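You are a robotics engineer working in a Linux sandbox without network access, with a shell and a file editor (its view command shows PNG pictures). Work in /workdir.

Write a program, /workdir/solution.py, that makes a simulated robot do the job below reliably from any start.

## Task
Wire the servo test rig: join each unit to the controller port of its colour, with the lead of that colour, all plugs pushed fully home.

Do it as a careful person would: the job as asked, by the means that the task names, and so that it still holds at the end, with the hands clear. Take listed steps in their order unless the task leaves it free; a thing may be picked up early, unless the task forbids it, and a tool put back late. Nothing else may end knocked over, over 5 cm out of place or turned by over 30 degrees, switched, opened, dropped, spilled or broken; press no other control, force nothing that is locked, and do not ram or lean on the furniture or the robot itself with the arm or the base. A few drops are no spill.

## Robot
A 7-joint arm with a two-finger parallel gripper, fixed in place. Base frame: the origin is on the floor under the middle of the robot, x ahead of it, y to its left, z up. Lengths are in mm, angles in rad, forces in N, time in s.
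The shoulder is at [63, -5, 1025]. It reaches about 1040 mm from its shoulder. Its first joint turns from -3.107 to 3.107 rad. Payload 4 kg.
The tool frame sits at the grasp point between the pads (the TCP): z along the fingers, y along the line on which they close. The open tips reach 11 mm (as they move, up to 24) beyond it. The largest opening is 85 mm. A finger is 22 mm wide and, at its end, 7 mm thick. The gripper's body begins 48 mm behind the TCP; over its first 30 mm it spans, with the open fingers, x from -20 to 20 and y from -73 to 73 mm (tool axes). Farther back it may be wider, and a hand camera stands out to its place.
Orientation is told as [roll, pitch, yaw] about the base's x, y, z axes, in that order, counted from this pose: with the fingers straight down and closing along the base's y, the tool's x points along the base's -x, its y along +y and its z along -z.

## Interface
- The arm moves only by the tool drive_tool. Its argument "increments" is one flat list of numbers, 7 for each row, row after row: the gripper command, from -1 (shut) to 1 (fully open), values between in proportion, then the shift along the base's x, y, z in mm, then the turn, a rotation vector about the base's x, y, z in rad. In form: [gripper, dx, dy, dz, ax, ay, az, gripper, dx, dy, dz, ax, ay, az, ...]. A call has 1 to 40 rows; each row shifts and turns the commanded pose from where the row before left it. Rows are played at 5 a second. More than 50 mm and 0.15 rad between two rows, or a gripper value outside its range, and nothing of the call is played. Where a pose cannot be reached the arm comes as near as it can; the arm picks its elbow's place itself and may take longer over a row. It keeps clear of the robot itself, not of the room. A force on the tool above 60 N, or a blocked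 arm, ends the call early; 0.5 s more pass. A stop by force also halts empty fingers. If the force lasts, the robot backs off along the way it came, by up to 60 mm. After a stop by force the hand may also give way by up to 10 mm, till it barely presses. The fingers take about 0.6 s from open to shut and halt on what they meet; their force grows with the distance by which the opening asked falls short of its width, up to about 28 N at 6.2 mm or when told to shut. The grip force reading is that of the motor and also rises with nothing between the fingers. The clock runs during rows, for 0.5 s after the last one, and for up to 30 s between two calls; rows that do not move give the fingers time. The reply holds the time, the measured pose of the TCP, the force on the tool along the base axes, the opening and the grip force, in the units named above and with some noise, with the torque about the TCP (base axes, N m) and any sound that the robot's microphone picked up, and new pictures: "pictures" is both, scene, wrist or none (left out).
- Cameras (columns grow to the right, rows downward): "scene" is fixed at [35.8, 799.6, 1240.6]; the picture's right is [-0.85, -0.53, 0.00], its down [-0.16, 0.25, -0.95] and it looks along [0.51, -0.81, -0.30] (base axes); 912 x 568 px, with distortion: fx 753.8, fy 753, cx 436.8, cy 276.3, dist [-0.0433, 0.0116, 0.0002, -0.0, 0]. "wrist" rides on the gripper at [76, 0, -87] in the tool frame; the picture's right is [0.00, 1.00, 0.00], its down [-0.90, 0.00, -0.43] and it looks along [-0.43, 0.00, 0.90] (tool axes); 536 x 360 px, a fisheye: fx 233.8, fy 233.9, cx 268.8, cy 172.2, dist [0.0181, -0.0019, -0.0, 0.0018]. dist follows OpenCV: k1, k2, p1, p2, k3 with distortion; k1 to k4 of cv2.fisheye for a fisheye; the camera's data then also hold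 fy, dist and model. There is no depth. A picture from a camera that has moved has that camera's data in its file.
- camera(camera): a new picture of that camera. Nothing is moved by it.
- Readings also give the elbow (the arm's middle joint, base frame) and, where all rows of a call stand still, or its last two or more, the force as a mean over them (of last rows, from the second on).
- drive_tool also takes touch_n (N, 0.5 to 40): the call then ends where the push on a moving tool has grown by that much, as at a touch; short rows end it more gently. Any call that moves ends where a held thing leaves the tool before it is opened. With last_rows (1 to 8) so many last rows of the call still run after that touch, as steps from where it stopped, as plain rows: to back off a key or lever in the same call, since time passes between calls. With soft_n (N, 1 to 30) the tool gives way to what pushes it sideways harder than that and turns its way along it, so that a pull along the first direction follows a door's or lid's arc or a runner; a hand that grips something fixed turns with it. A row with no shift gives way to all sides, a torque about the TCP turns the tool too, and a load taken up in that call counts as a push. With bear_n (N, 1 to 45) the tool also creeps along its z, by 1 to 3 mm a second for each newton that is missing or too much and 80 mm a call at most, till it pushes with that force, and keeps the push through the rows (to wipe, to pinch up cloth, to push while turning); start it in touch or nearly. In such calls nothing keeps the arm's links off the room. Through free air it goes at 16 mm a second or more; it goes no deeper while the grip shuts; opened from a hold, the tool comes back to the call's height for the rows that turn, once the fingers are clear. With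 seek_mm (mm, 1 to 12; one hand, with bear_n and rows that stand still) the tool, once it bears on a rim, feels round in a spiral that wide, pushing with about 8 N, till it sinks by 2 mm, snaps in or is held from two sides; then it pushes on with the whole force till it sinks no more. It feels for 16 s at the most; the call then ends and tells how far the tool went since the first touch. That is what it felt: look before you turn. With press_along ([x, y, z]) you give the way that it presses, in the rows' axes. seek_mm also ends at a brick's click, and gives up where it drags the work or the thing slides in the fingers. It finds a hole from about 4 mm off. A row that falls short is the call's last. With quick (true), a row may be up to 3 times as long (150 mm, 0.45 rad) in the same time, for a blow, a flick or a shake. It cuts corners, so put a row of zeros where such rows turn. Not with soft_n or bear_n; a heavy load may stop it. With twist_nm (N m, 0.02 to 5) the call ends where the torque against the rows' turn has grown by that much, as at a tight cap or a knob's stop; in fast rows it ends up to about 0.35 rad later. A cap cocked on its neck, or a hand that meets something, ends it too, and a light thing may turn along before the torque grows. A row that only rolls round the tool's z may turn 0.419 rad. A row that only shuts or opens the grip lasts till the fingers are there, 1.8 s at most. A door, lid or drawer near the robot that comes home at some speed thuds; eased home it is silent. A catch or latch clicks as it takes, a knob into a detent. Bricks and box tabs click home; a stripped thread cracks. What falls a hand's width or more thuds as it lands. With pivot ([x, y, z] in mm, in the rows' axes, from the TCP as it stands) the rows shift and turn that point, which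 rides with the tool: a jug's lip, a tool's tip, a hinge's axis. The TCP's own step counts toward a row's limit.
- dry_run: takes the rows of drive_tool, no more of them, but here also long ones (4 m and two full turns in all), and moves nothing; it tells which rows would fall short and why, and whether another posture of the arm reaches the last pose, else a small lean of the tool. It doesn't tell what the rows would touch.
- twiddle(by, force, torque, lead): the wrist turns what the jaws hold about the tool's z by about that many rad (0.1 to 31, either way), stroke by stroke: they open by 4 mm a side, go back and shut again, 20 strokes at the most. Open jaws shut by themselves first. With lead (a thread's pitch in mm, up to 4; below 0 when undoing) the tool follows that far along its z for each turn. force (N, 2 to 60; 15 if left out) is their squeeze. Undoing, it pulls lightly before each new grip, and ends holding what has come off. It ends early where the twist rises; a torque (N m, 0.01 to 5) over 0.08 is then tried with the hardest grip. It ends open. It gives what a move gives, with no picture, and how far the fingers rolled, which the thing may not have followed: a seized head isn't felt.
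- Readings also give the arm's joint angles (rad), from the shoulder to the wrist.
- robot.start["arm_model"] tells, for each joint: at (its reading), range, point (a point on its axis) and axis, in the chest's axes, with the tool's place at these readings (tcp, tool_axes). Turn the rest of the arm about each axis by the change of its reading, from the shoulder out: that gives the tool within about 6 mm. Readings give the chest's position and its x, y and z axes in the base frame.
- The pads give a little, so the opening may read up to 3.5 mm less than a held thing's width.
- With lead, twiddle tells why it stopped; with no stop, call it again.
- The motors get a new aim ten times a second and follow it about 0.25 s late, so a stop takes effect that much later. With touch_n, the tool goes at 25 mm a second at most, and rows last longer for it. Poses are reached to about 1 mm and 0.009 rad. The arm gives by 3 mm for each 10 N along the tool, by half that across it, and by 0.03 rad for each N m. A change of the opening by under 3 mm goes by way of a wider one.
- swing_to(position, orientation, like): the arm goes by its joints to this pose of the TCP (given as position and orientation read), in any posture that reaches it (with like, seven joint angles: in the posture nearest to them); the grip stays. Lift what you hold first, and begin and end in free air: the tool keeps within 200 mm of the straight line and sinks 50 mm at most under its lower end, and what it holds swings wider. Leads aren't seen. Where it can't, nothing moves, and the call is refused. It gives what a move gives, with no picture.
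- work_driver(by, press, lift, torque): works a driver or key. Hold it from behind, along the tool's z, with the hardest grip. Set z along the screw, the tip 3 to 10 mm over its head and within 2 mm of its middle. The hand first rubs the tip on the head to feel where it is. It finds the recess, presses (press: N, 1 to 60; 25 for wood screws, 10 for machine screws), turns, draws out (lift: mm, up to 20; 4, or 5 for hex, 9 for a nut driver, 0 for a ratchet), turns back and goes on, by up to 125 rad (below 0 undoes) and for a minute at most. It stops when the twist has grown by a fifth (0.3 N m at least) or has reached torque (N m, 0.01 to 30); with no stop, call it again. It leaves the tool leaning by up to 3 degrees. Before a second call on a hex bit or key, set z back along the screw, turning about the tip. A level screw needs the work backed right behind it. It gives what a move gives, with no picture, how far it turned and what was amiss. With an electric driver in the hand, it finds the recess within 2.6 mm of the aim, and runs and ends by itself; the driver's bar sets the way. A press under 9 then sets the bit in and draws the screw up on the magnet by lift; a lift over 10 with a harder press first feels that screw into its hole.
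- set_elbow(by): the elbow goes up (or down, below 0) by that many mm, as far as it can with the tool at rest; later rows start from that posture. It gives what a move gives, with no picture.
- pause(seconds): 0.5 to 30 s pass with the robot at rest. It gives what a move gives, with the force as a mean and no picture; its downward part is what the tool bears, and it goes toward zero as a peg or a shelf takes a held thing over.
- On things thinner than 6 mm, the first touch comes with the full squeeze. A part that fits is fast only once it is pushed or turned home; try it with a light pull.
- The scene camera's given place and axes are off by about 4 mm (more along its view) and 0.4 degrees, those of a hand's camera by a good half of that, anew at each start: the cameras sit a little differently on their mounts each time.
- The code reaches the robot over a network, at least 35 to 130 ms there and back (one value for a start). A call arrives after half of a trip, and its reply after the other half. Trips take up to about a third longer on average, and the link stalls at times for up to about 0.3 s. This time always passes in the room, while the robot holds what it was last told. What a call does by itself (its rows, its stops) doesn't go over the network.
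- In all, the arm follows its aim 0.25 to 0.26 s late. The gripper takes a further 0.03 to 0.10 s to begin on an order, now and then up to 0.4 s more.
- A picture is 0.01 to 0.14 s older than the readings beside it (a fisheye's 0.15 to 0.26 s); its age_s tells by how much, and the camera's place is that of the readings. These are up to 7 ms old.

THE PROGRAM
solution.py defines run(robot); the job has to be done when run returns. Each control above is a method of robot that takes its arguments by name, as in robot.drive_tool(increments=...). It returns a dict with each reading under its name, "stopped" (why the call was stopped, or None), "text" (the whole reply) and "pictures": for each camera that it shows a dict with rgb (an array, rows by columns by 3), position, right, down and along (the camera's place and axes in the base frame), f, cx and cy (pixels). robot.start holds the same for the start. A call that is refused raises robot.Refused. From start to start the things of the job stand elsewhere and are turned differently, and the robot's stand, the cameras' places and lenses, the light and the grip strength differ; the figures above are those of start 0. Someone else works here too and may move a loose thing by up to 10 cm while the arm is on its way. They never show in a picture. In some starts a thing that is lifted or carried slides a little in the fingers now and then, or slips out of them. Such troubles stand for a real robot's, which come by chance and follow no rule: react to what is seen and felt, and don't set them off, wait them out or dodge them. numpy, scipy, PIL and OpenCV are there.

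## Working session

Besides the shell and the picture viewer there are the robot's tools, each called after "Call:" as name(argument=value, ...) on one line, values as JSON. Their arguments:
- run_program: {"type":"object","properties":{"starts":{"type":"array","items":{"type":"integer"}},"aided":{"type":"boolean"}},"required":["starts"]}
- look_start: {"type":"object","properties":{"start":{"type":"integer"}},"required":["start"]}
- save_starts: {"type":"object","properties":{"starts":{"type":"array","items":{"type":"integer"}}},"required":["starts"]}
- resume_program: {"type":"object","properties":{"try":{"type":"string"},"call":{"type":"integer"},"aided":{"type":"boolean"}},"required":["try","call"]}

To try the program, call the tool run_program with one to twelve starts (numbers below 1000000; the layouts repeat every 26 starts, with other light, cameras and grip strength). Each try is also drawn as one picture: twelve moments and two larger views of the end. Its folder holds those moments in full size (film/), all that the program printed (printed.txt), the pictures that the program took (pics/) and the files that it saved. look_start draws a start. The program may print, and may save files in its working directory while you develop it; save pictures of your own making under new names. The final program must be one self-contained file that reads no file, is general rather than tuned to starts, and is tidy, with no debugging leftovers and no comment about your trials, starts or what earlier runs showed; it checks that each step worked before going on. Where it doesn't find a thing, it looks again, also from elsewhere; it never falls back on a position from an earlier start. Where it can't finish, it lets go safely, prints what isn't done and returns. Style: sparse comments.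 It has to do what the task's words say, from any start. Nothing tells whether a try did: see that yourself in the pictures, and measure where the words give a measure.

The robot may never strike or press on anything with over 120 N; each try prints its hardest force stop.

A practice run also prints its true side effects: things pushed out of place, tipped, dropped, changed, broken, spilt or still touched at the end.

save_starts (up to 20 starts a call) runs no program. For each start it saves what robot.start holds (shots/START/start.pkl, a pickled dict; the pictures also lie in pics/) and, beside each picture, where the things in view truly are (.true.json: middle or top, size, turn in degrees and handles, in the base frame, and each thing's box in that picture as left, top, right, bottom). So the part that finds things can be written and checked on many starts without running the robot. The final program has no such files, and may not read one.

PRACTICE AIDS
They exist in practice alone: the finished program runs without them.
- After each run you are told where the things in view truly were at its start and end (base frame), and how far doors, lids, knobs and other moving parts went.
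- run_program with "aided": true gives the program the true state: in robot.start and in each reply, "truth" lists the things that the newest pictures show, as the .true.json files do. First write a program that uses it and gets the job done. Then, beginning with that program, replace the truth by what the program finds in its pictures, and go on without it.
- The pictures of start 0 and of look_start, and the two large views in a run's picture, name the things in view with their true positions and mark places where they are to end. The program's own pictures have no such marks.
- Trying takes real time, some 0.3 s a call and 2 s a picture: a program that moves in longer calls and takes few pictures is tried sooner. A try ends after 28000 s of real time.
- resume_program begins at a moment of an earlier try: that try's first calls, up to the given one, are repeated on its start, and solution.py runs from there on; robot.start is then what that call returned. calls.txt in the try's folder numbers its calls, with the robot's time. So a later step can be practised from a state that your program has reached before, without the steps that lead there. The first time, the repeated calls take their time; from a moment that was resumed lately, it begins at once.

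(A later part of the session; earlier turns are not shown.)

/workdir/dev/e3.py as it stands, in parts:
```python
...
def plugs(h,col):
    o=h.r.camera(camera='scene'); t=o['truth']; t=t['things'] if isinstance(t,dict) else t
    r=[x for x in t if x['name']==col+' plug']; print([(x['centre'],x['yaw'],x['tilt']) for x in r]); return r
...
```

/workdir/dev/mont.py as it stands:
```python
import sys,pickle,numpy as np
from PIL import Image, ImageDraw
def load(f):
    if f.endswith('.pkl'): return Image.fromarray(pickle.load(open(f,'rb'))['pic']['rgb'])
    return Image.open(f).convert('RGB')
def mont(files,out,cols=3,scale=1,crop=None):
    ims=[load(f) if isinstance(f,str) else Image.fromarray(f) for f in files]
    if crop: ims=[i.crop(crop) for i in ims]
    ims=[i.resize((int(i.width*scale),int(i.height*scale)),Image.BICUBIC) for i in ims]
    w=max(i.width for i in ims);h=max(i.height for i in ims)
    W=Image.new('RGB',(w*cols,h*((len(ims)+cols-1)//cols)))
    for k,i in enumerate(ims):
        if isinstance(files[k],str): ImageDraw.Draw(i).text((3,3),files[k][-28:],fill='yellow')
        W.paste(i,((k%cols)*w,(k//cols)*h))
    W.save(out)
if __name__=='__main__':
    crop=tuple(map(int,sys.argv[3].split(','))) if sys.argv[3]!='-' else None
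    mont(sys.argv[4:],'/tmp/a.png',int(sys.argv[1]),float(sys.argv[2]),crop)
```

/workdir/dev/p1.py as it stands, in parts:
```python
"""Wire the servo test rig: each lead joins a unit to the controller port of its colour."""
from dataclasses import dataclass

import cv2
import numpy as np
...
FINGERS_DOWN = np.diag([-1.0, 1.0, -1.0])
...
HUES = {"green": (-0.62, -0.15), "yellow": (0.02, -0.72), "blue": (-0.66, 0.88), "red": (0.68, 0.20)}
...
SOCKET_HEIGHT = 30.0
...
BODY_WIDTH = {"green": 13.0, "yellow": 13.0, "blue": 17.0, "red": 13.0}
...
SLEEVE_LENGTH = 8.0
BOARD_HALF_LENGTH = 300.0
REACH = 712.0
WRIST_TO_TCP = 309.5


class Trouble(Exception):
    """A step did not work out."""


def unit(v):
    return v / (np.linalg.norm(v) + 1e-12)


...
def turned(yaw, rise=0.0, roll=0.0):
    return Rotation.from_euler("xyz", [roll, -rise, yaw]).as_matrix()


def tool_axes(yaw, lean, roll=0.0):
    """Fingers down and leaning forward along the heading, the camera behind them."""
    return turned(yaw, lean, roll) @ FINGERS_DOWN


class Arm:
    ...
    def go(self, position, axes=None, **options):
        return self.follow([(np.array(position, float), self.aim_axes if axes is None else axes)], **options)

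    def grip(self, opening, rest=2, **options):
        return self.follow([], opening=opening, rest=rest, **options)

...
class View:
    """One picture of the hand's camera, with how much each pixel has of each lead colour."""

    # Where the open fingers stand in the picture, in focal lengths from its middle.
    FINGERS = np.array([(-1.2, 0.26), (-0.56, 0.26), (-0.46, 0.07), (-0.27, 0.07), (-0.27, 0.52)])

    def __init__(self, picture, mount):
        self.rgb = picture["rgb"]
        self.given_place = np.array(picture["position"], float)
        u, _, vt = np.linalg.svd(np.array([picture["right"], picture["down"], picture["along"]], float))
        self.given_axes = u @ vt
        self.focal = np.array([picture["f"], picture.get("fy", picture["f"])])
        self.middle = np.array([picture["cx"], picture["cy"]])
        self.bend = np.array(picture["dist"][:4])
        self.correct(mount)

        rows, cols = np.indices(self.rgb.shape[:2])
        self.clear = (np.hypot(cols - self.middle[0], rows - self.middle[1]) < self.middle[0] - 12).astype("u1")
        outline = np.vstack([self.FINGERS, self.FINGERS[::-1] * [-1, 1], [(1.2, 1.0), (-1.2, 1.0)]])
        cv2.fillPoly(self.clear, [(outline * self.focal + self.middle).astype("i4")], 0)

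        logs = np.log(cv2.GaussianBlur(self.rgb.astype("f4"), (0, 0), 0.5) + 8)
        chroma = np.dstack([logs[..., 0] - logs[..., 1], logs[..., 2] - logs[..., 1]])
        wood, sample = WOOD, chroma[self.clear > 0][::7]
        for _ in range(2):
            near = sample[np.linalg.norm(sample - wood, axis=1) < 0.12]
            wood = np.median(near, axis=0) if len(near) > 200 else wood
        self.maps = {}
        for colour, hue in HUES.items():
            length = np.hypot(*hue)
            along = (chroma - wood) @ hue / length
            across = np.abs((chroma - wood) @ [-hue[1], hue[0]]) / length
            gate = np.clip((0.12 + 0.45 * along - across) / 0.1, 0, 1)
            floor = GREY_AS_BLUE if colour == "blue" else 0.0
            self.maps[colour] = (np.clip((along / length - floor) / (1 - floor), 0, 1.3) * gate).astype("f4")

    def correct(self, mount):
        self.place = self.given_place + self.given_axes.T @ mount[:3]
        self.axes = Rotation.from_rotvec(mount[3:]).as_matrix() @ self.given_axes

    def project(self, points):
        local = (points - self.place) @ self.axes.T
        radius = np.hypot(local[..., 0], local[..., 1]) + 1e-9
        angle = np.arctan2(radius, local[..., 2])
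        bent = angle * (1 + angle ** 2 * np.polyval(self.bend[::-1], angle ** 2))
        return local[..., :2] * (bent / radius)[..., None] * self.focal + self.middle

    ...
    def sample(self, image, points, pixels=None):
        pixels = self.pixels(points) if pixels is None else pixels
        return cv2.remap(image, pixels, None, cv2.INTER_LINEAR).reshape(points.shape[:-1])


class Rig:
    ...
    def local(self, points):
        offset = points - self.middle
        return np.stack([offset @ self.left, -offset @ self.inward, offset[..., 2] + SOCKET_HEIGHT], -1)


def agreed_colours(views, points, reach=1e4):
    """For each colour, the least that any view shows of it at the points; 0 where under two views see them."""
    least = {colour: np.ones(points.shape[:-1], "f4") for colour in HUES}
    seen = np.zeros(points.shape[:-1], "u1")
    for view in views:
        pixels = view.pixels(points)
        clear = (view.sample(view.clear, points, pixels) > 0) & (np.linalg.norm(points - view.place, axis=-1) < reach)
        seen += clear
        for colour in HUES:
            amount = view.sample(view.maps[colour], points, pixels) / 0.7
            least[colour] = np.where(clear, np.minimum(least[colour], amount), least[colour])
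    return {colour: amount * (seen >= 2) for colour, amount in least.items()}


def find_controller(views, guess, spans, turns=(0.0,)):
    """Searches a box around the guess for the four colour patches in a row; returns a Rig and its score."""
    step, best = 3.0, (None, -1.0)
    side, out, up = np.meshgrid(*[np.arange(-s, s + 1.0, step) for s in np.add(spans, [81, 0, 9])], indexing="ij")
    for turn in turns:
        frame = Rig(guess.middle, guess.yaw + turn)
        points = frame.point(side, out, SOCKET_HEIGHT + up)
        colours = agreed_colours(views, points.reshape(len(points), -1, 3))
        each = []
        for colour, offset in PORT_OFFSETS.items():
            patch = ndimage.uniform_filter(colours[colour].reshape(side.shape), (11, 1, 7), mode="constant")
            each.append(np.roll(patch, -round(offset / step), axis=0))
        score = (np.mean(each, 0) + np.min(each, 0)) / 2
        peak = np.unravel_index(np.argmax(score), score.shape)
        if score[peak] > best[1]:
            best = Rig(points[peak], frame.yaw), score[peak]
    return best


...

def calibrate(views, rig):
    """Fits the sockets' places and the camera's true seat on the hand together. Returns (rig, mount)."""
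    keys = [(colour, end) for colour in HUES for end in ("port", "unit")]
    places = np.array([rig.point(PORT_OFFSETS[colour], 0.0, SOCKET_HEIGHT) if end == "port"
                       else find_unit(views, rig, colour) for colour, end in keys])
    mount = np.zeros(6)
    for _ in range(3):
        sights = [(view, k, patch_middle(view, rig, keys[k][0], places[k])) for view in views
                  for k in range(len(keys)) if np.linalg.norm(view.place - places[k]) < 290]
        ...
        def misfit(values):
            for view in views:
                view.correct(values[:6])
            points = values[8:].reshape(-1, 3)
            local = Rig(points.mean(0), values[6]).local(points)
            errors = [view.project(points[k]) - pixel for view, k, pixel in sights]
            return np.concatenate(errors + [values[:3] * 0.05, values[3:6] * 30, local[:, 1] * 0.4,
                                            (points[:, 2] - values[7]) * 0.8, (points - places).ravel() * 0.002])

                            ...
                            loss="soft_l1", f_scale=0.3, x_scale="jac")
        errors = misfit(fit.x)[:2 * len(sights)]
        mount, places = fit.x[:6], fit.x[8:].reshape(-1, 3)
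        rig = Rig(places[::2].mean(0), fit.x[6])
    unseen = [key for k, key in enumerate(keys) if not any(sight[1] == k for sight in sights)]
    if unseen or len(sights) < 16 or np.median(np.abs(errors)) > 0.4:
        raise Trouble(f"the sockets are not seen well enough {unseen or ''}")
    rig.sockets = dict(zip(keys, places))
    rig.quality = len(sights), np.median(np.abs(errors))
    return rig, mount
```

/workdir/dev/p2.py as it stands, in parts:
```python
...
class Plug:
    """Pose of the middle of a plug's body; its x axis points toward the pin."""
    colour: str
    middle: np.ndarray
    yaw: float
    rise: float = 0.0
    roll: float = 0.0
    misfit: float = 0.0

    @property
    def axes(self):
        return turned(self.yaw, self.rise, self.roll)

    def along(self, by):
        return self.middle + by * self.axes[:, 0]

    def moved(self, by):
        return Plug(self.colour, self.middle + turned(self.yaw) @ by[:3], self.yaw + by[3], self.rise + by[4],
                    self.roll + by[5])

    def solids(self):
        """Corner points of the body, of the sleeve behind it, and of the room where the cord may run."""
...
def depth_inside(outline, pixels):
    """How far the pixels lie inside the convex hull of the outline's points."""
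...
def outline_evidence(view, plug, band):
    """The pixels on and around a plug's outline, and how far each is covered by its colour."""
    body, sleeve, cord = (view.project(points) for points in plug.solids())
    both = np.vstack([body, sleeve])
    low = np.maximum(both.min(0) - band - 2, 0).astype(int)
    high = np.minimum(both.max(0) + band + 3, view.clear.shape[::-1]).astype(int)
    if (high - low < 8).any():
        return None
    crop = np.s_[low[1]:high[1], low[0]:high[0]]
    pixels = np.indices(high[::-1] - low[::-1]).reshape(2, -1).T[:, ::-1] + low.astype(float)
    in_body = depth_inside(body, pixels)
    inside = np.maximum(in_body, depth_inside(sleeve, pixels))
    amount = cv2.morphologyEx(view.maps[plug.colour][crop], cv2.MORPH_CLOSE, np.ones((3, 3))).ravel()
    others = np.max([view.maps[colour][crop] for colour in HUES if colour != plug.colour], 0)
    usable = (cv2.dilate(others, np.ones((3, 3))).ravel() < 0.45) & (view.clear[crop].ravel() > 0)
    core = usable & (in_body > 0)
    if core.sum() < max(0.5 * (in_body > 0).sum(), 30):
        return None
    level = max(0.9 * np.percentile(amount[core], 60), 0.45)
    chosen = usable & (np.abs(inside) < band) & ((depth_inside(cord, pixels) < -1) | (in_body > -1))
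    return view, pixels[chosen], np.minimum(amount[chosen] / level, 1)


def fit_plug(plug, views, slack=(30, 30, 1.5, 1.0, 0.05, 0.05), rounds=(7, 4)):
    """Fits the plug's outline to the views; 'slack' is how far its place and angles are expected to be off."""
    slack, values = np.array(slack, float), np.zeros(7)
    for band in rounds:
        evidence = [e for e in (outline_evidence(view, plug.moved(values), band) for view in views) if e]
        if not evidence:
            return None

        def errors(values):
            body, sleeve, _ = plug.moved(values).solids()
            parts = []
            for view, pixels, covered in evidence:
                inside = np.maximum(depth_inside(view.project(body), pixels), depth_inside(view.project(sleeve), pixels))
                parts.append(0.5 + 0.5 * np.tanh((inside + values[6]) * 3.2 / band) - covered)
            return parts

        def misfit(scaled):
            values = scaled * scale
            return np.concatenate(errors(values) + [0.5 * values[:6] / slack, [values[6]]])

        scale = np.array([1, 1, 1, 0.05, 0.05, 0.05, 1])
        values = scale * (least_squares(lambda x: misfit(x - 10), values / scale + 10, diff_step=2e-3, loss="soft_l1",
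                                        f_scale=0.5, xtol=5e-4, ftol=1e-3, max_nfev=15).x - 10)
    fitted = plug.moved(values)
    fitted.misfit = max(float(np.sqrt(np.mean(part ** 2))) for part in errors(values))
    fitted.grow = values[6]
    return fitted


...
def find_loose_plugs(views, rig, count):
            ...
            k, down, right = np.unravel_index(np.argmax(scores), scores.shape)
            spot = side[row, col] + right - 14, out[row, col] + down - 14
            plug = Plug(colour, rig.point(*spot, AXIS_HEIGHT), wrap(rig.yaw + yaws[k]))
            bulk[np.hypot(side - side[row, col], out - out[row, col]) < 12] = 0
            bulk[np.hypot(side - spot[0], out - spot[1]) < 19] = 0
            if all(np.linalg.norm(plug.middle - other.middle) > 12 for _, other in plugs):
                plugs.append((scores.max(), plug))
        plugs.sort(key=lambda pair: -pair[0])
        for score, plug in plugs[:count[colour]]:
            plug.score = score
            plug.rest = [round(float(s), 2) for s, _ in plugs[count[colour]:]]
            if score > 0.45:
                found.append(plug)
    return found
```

View /tmp/a.png

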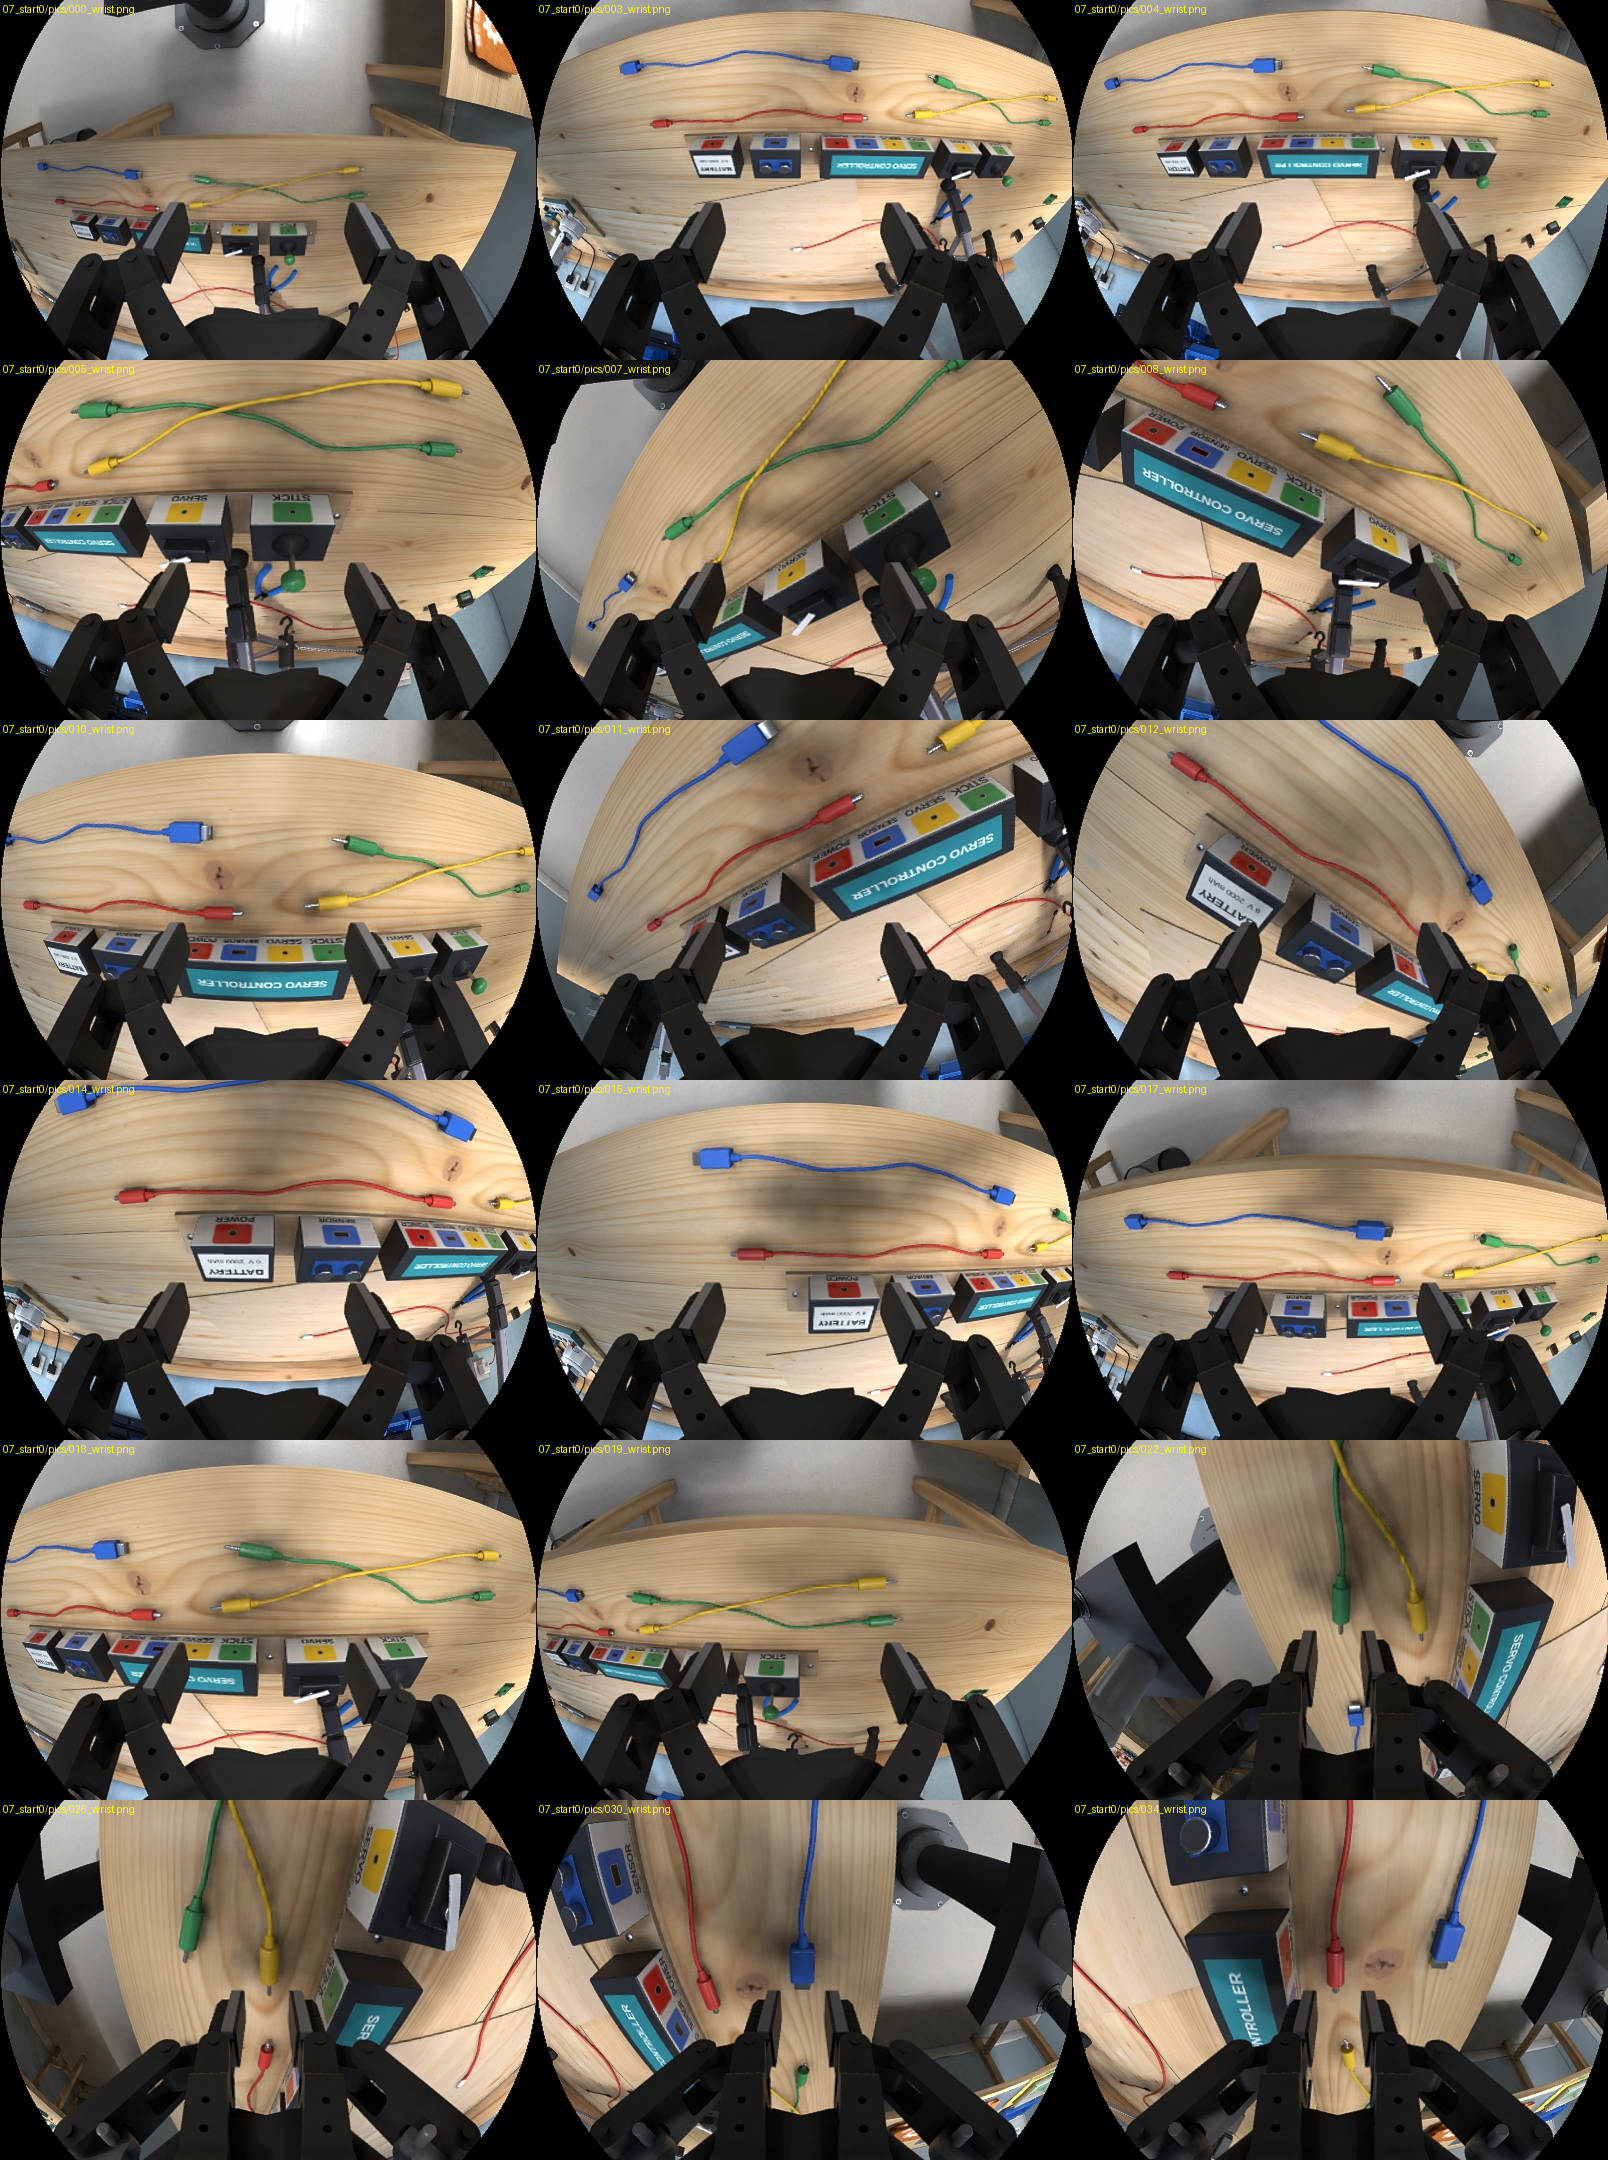

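View /workdir/start0/pics/000_scene.png

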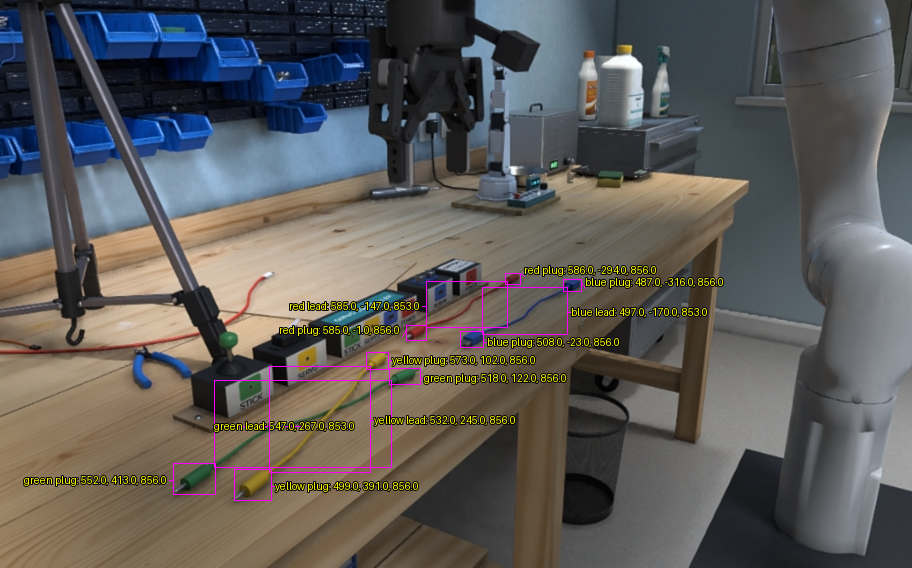

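```bash
cd /workdir; python3 dev/mont.py 6 1.3 150,60,390,330 runs/005_start0/{r,y,b}0_{0..5}.pkl; cp /tmp/a.png /tmp/b.png; cat dev/e3.py
cat > dev/lay.py <<'E'
import json,glob,numpy as np,cv2
W=np.full((13*170,2*760,3),255,'u1')
C=dict(green=(0,160,0),yellow=(0,200,230),blue=(220,60,0),red=(0,0,220))
for s in range(26):
    T=json.load(open(glob.glob(f'/workdir/shots/{s}/pics/*scene.true.json')[0]))['things']
    print(s,[(t['name'][0],int(t['centre'][0]),int(t['centre'][1]),int(t['yaw'])) for t in T if 'plug' in t['name']]) if s<3 else None
E
python3 dev/lay.py; ls runs/005_start0/film
```

```text
def G(w): return w/42.5-1
def fine(h,p,R,n=3,tol=0.3):
    h.go(p,R,hold=2)
    for _ in range(n):
        e=np.array(p)-h.p
        print('   err',np.round(e,1))
        if np.abs(e).max()<tol: break
        h.go(h.cp+e,hold=2)
def plugs(h,col):
    o=h.r.camera(camera='scene'); t=o['truth']; t=t['things'] if isinstance(t,dict) else t
    r=[x for x in t if x['name']==col+' plug']; print([(x['centre'],x['yaw'],x['tilt']) for x in r]); return r
def one(h,name,c,yaw,sock,col,pull=False,lean=0.15,pin=14,body=28):
    R=tool(yaw,lean); zg=19.5
    d=np.array([np.cos(yaw),np.sin(yaw),0])
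    gp=np.array([c[0],c[1],856.5])+d*(8-pin)/2-d*2
    p=gp-R[:,2]*zg
    h.go([p[0],p[1],960],R,g=G(26)); h.go(p+[0,0,20]); fine(h,p+[0,0,8],R); h.pic(name+'_0')
    h.go(h.cp-[0,0,8],step=4,hold=2); h.show('down')
    h.go(g=-1,hold=3); h.show('shut'); h.pic(name+'_1')
    off=h.R.T@(gp+d*(2+body/2+pin)-h.p)
    h.go(h.cp+[0,0,45],step=15,hold=2); h.show('up'); h.pic(name+'_2')
    R=tool(0,lean); p=np.array(sock)-R@off
    h.go(p+[-25,0,20],R,step=25); h.show('front')
    fine(h,p+[-4,0,0],R); h.show('near'); h.pic(name+'_3'); 
    for i in range(26):
        h.go(h.cp+[1.2,0,0],hold=2); print('  ',np.round(h.p+h.R@off-sock,1),h.o['mean force'],h.o['torque'],h.o['gripper_width'],h.o.get('sound'),[l for l in h.o['text'].split('\n') if 'sound' in l or 'click' in l])
        if abs(h.o['mean force'][0])>30: break
    h.pic(name+'_4'); plugs(h,col)
    if pull:
        for i in range(12):
            h.go(h.cp-[1.2,0,0],hold=2); print(' p',np.round(h.p+h.R@off-sock,1),h.o['mean force'])
        h.go(h.cp+[9,0,0],hold=2); print(' p',np.round(h.p+h.R@off-sock,1),h.o['mean force'])
        h.take(h.r.drive_tool(increments=[-1,0,0,0,0,0,0]*8,bear_n=20,press_along=[1,0,0])); h.sync(); print(h.o['text'],np.round(h.p+h.R@off-sock,1))
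        h.go(hold=2);print(' p',np.round(h.p+h.R@off-sock,1),h.o['mean force'])
    else: h.go(h.cp-[abs(h.o['mean force'][0])*0.15,0,0],hold=2)
    h.go(g=G(24),hold=3); h.go(h.cp+[-5,0,50],hold=1); h.pic(name+'_5');  h.go([h.cp[0]-30,h.cp[1],980])

def run(robot):
    h=H(robot); A=Arm(robot.start)
    q1=np.array([0.15,0.1,0.2,1.9,2.8,-0.9,0.1]); p,R=A.fk(q1); h.swing(p,R,q1)
    for i,(y,z,yaw,lean,roll,dx) in enumerate([(230,970,0,0.45,0,-20),(230,950,-0.7,0.1,0,-30),(120,970,0.6,0.4,0,-20),(40,960,0,0.0,0,-60),(40,960,0,0.45,0,-20),(-40,970,-0.6,0.4,0,-20),(-150,950,0.7,0.1,0,-30),(-150,970,0,0.45,0,-20)]):
        h.go([610+dx,y,z],tool(yaw,lean,roll),hold=3); h.pic(f's{i}')
    one(h,'r0',(585,-1),np.radians(90),[612,-23,880],'red',pin=10)
    one(h,'y0',(573,102),np.radians(-82),[612,61,880],'yellow',True)
    P=plugs(h,'yellow'); plugs(h,'green')
    one(h,'b0',(508,-23),np.radians(86),[612,19,880],'blue',pin=11,body=26)
    P=plugs(h,'blue'); plugs(h,'red')
    h.go([500,-50,1050],tool(0,0.15),g=1,hold=2); h.pic('z1')
0 [('g', 552, 413, 7), ('g', 518, 122, -11), ('y', 499, 391, 8), ('y', 573, 102, 8), ('b', 508, -23, -4), ('b', 487, -316, -4), ('r', 585, -1, 0), ('r', 586, -294, 0)]
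1 [('g', 573, 483, 3), ('g', 588, 185, 3), ('y', 532, 543, -7), ('y', 496, 247, -7), ('b', 505, 78, 0), ('b', 499, -215, -3), ('r', 521, 179, 5), ('r', 544, -114, 5)]
2 [('g', 709, 354, -6), ('g', 676, 58, -6), ('y', 620, 373, -6), ('y', 589, 76, -6), ('b', 581, -45, 5), ('b', 609, -336, 5), ('r', 639, -13, 9), ('r', 686, -303, 9)]
00_0s.png
01_23s.png
02_49s.png
03_66s.png
04_85s.png
05_101s.png
06_128s.png
07_151s.png
08_175s.png
09_196s.png
10_231s.png
11_239s.png
```

View /tmp/b.png

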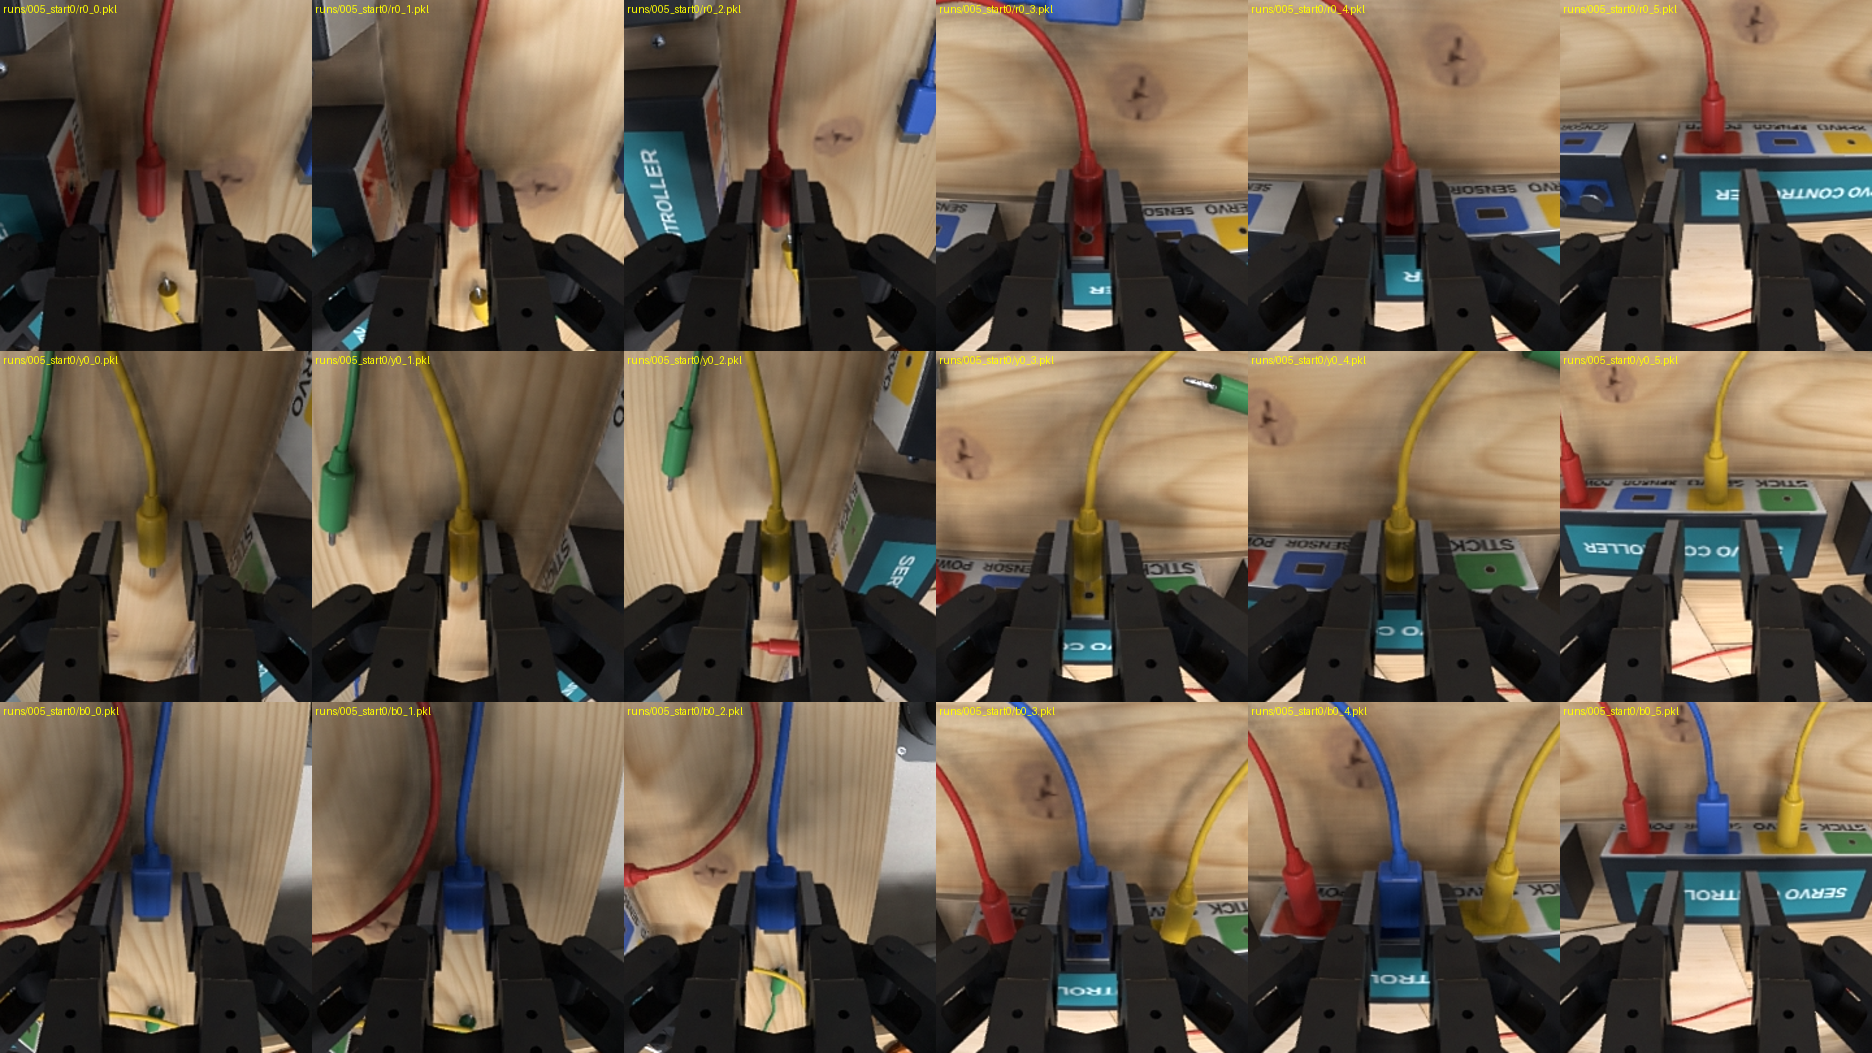

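View /workdir/runs/005_start0/film.png

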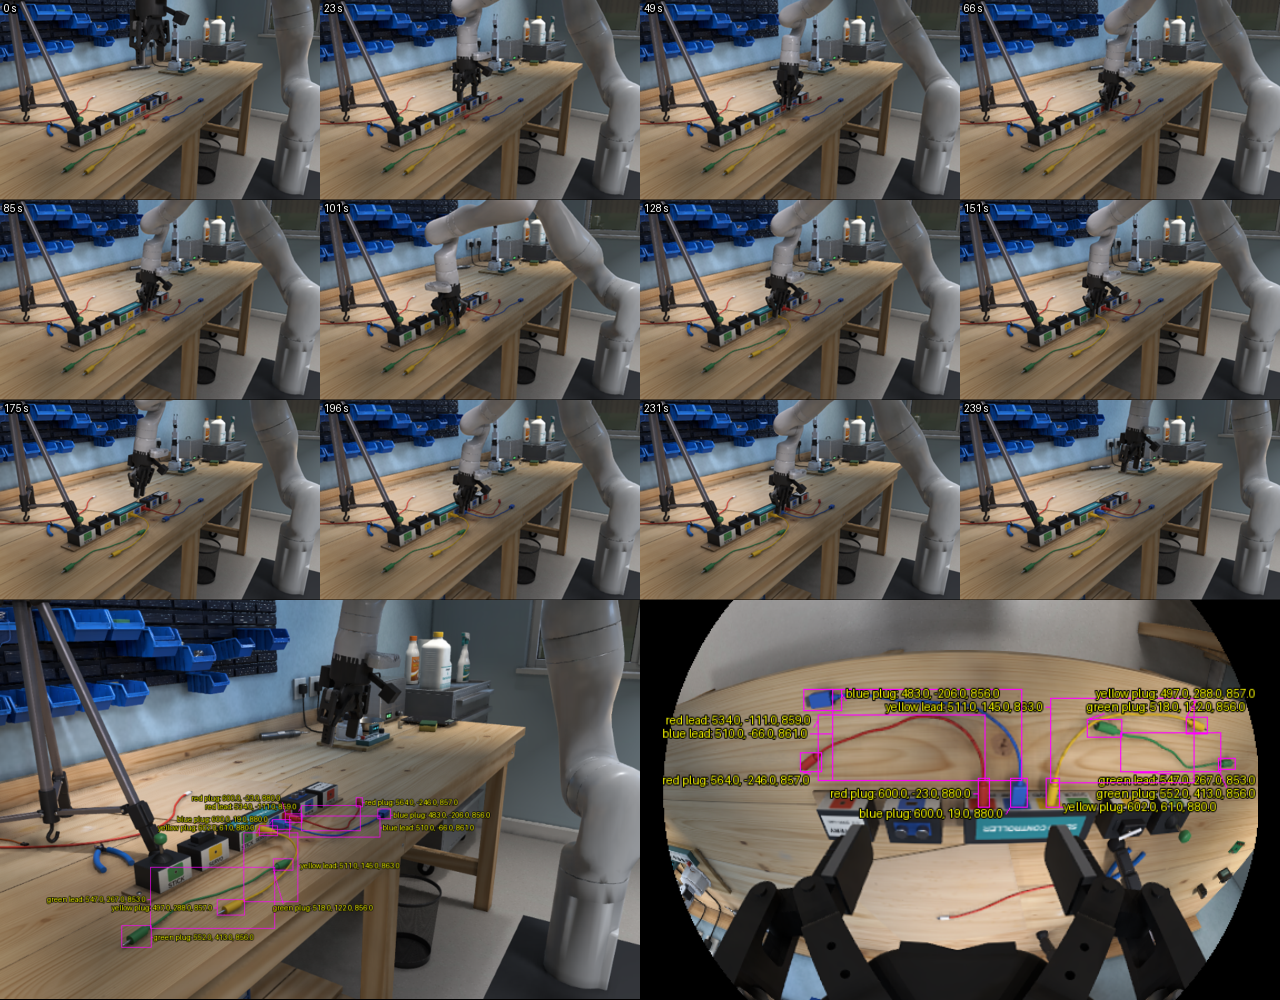

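```bash
cd /workdir/dev; python3 - <<'E'
import re
s=open('p1.py').read()
s=s.replace('''from dataclasses import dataclass

import cv2''','''from dataclasses import dataclass, replace
from functools import lru_cache
from itertools import product

import cv2''')
s=s.replace('''BOARD_HALF_LENGTH = 300.0
REACH = 712.0
WRIST_TO_TCP = 309.5
''','''BOARD_HALF_LENGTH = 300.0
PATCH_SIZE = (32.0, 22.0)

REACH = 712.0
WRIST_TO_TCP = 309.5
FINGER_TIP = 24.3
GRIP_DEPTH = 19.5
CARRY_HEIGHT = 52.0
SAFE_HEIGHT = 130.0
HOME_FORCE = 17.0
NEWTONS_PER_MM = 1.9
''')
s=s.replace('''def tool_axes(yaw, lean, roll=0.0):
    """Fingers down and leaning forward along the heading, the camera behind them."""
    return turned(yaw, lean, roll) @ FINGERS_DOWN
''','''def tool_axes(yaw, lean):
    """Fingers down and leaning forward along the heading, the camera behind them."""
    return turned(yaw, lean) @ FINGERS_DOWN


def hand_size(opening, above_tip):
    """Half the hand's size along the tool's x and y, that far above the finger tips."""
    return (np.interp(above_tip, [0, 20, 44], [11, 13.5, 19.5]),
            np.interp(above_tip, [4, 7, 38, 44, 92], [7, 14, 14, 30.5, 57.5]) + opening / 2)


@lru_cache(None)
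def hand_outline(opening):
    """Points on the outside of the hand and its camera, in the tool frame."""
    above_tip = np.arange(0.0, 93.0, 2.0)
    deep, wide = hand_size(opening, above_tip)
    sides = [np.column_stack([x * deep, y * wide, FINGER_TIP - above_tip]) for x in (-1, 0, 1) for y in (-1, 1)]
    return np.vstack(sides + [list(product((-55, 64, 100), (-30, 0, 30), (-85,)))])
''')
s=s.replace('''    def grip(self, opening, rest=2, **options):''','''    def settle(self, point=np.zeros(3), tolerance=0.6, tries=4):
        """In free air, trims away what a point of the tool is off its aim."""
        position, axes = self.aim, self.aim_axes
        for _ in range(tries):
            tilt = Rotation.from_matrix(axes @ self.axes.T).magnitude()
            error = position + axes @ point - self.position - self.axes @ point
            if np.abs(error).max() < tolerance and tilt < 0.03:
                return
            self.aim = position - error * (0.7 if np.abs(error).max() < 4 else 1.0)
            self.aim_axes = self.axes if tilt >= 0.03 else axes
            self.go(position, axes, rest=1)
        if np.linalg.norm(self.position - position) > max(3.0, 2 * tolerance):
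            raise Trouble("the hand does not get to its place")

    def grip(self, opening, rest=2, **options):''')
s=s.replace('''    # Where the open fingers stand in the picture, in focal lengths from its middle.
    FINGERS = np.array([(-1.2, 0.26), (-0.56, 0.26), (-0.46, 0.07), (-0.27, 0.07), (-0.27, 0.52)])

    def __init__(self, picture, mount):''','''    # Where a shut and an open finger stand in the picture, in focal lengths from its middle.
    SHUT = np.array([(-1.2, 0.26), (-0.3, 0.2), (-0.14, 0.0), (-0.005, 0.0), (-0.005, 0.52)])
    OPEN = np.array([(-1.2, 0.26), (-0.56, 0.26), (-0.46, 0.07), (-0.27, 0.07), (-0.27, 0.52)])

    def __init__(self, picture, mount, opening=85.0):''')
s=s.replace('''        outline = np.vstack([self.FINGERS, self.FINGERS[::-1] * [-1, 1], [(1.2, 1.0), (-1.2, 1.0)]])''','''        finger = self.SHUT + (self.OPEN - self.SHUT) * opening / 85
        outline = np.vstack([finger, finger[::-1] * [-1, 1], [(1.2, 1.0), (-1.2, 1.0)]])''')
s=s.replace('''0, 1.3) * gate).astype("f4")
''','''0, 1.3) * gate).astype("f4")

        # A colour can be judged where neither a finger nor another lead is in the way.
        self.open_to = {}
        for colour in HUES:
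            others = np.max([self.maps[other] for other in HUES if other != colour], 0)
            self.open_to[colour] = self.clear * (cv2.dilate(others, np.ones((3, 3))) < 0.45)
''')
s=s.replace('''        return np.stack([offset @ self.left, -offset @ self.inward, offset[..., 2] + SOCKET_HEIGHT], -1)
''','''        return np.stack([offset @ self.left, -offset @ self.inward, offset[..., 2] + SOCKET_HEIGHT], -1)

    def room(self, points):
        """How far the points stay from the board, the boxes, the servo, the sensor and the joystick."""
        side, out, height = self.local(points).T
        servo, sensor, stick = (self.local(self.sockets[colour, "unit"])[0] for colour in ("yellow", "blue", "green"))
        blocks = [(0, BOARD_HALF_LENGTH, 0, 6), (0, 276, 0, 44), (servo, 34, -10, 70), (sensor, 34, -10, 70),
                  (stick, 15, -12, 95)]
        return min(np.max([np.abs(side - middle) - half, out - front, height - top], 0).min()
                   for middle, half, front, top in blocks)
''')
old=s[s.index('    seen = np.zeros(points.shape[:-1], "u1")'):s.index('def find_controller')]
s=s.replace(old,'''    seen = {colour: np.zeros(points.shape[:-1], "u1") for colour in HUES}
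    for view in views:
        pixels = view.pixels(points)
        near = np.linalg.norm(points - view.place, axis=-1) < reach
        for colour in HUES:
            clear = near & (view.sample(view.open_to[colour], points, pixels) > 0)
            amount = view.sample(view.maps[colour], points, pixels) / 0.7
            least[colour] = np.where(clear, np.minimum(least[colour], amount), least[colour])
            seen[colour] += clear
    return {colour: least[colour] * (seen[colour] >= 2) for colour in HUES}


''')
s=s.replace('''def calibrate(views, rig):''','''def calibrate(views, rig, bench=None):''')
s=s.replace('''            return np.concatenate(errors + [values''','''            errors.append([0.0 if bench is None else (values[7] - SOCKET_HEIGHT - bench) * 4])
            return np.concatenate(errors + [values''')
s=s.replace('''    rig.quality = len(sights), np.median(np.abs(errors))
''','')
open('p1.py','w').write(s)

s=open('p2.py').read()
s=s.replace('''    misfit: float = 0.0
''','''    misfit: float = 0.0
    backdrop: np.ndarray = None
''')
s=s.replace('''        return Plug(self.colour, self.middle + turned(self.yaw) @ by[:3], self.yaw + by[3], self.rise + by[4],
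                    self.roll + by[5])''','''        return replace(self, middle=self.middle + turned(self.yaw) @ by[:3], yaw=self.yaw + by[3],
                       rise=self.rise + by[4], roll=self.roll + by[5])''')
s=s.replace('''    others = np.max([view.maps[colour][crop] for colour in HUES if colour != plug.colour], 0)
    usable = (cv2.dilate(others, np.ones((3, 3))).ravel() < 0.45) & (view.clear[crop].ravel() > 0)
''','''    usable = view.open_to[plug.colour][crop].ravel() > 0
''')
s=s.replace('''    return view, pixels[chosen], np.minimum''','''    if plug.backdrop is not None:
        chosen &= depth_inside(view.project(plug.backdrop), pixels) < -3
    if chosen.sum() < 30:
        return None
    return view, pixels[chosen], np.minimum''')
s=s.replace('''    fitted.grow = values[6]
''','')
s=s.replace('''        for score, plug in plugs[:count[colour]]:
            plug.score = score
            plug.rest = [round(float(s), 2) for s, _ in plugs[count[colour]:]]
            if score > 0.45:
                found.append(plug)
''','''        found += [plug for score, plug in plugs[:count[colour]] if score > 0.5]
''')
open('p2.py','w').write(s)
E
cat p1.py p2.py > lib.py
cat > t4.py <<'E'
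import pickle
from lib import *
from mont import mont
m=np.array([1.2,2.2,1.9,.0035,-.004,.0017]); ims=[]
np.set_printoptions(precision=2,suppress=True,linewidth=170)
for c,col in zip('ryb',('red','yellow','blue')):
    for k in (0,1,2,3,5):
        d=pickle.load(open(f'../runs/005_start0/{c}0_{k}.pkl','rb'))
        w={0:26,5:24}.get(k,BODY_WIDTH[col]); v=View(d['pic'],m,w)
        im=v.rgb.copy(); cs,_=cv2.findContours(v.clear,cv2.RETR_LIST,cv2.CHAIN_APPROX_NONE); cv2.drawContours(im,cs,-1,(255,0,255),1)
        if k in(1,2):
            p,R=np.array(d['p']),np.array(d['R']); f=-R[:,0]; 
            P=Plug(col,p+R@[-2,0,19.5],np.arctan2(f[1],f[0])); 
            for sl in ((10,3,.3,.1,.01,.01),(10,3,.3,.1,.3,.01),(10,3,10,.1,.3,.01)):
                q=fit_plug(P,[v],slack=sl); print(col,k,R.T@(q.middle-p),round(q.rise,3),round(q.yaw-P.yaw,3),round(q.misfit,2))
            for S in q.solids()[:2]: cv2.polylines(im,[cv2.convexHull(v.project(S).astype('i4'))],True,(255,255,255),1)
        if k in (0,2): ims.append(im)
mont(ims,'/tmp/a.png',3,1.3,(60,60,476,360))
E
python3 t4.py
```

```text
red 1 [-1.62  0.31 19.53] -0.006 0.036 0.11
red 1 [-1.9   0.01 19.47] -0.114 0.037 0.07
red 1 [ 3.31 -0.19 12.04] -0.197 0.046 0.07
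red 2 [-2.11  0.37 19.62] -0.005 0.021 0.11
red 2 [-2.14  0.11 19.54] -0.076 0.023 0.11
red 2 [-3.84  0.13 22.04] -0.042 0.024 0.1
yellow 1 [-3.11  0.93 19.61] 0.005 0.019 0.1
yellow 1 [-3.01  1.13 19.68] 0.078 0.016 0.09
yellow 1 [-5.23  1.14 22.92] 0.136 0.015 0.09
yellow 2 [-3.91  0.55 19.87] -0.004 0.005 0.08
yellow 2 [-3.98  0.45 19.83] -0.042 0.006 0.08
yellow 2 [-6.46  0.47 23.41] 0.008 0.004 0.08
blue 1 [-2.73  0.37 19.72] -0.003 0.033 0.12
blue 1 [-2.85  0.1  19.67] -0.076 0.031 0.11
blue 1 [-4.56  0.1  22.15] -0.053 0.036 0.09
blue 2 [-3.35  0.82 19.83] -0.004 0.046 0.12
blue 2 [-3.56  0.26 19.79] -0.128 0.034 0.11
blue 2 [-7.28  0.46 25.26] -0.055 0.037 0.1
```

View /tmp/a.png

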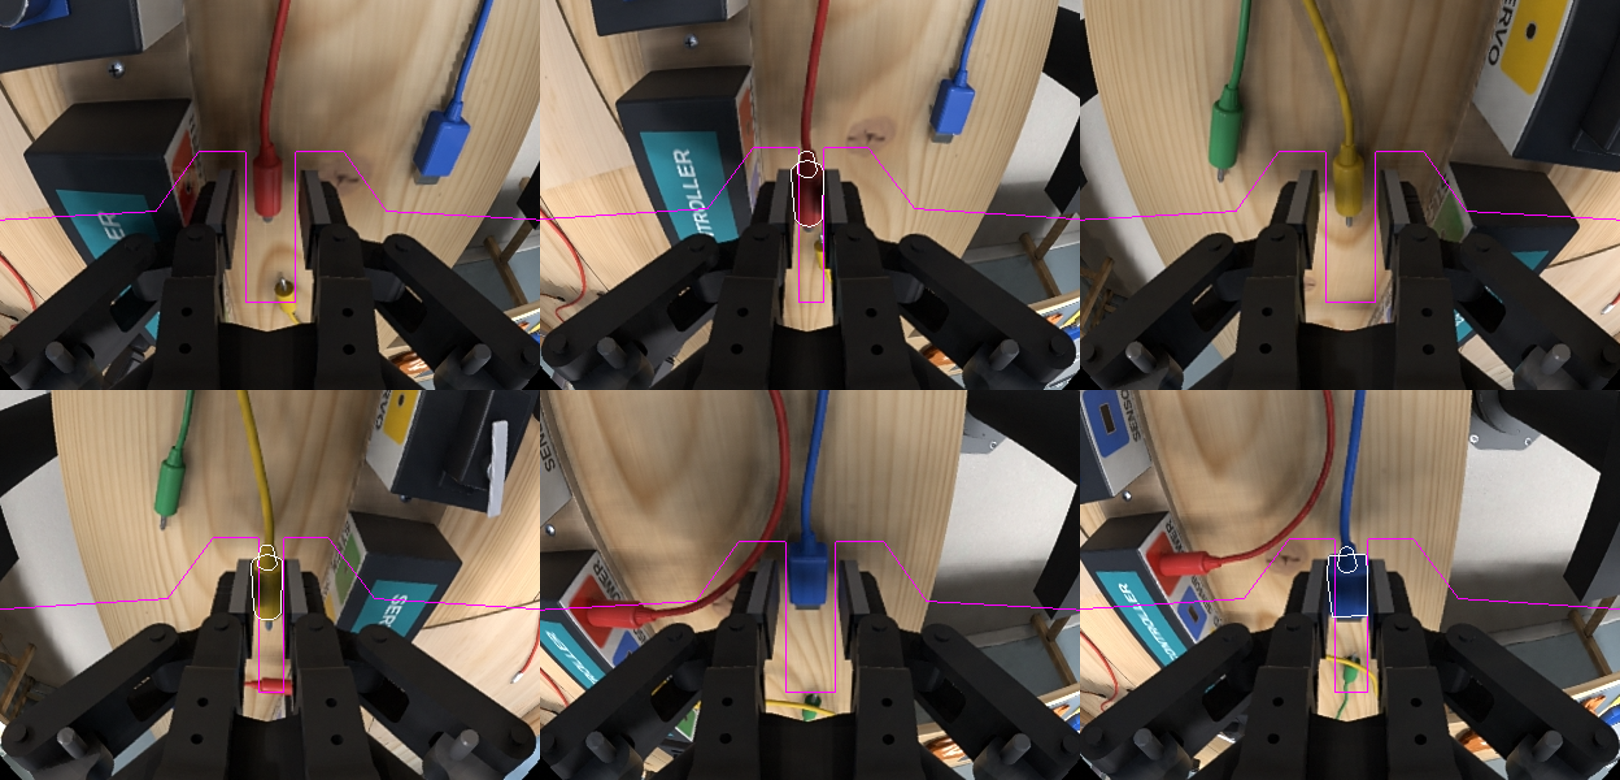

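```bash
cd /workdir/dev; sed -i 's/SHUT = np.array(.*/SHUT = np.array([(-1.2, 0.26), (-0.3, 0.22), (-0.14, 0.06), (-0.02, 0.06), (-0.02, 0.52)])/' p1.py; cat p1.py p2.py > lib.py; sed -i "s/v=View(d\['pic'\],m,w)/v=View(d['pic'],m,w if k==0 else 85)/; s/if k in (0,2): ims/if k in (1,2): ims/; s/3,1.3,(60,60,476,360)/6,3,(220,130,320,260)/; s/,(10,3,10,.1,.3,.01))/)/" t4.py; python3 t4.py
```

```text
red 1 [-2.07  0.11 19.71] -0.057 0.007 0.13
red 1 [-2.14  0.1  19.58] -0.106 0.006 0.12
red 2 [-2.34  0.15 19.76] -0.03 0.001 0.11
red 2 [-2.33  0.14 19.61] -0.072 0.001 0.1
yellow 1 [-3.49  1.   19.77] -0.001 -0.0 0.11
yellow 1 [-3.5   1.   19.76] -0.003 -0.0 0.11
yellow 2 [-4.03  0.53 19.93] -0.005 -0.003 0.11
yellow 2 [-4.03  0.53 19.87] -0.023 -0.003 0.11
blue 1 [-3.    0.44 19.89] -0.048 0.028 0.17
blue 1 [-3.02  0.48 19.8 ] -0.086 0.031 0.16
blue 2 [-3.73  0.49 20.03] -0.092 0.024 0.18
blue 2 [-3.75  0.5  19.93] -0.124 0.025 0.18
```

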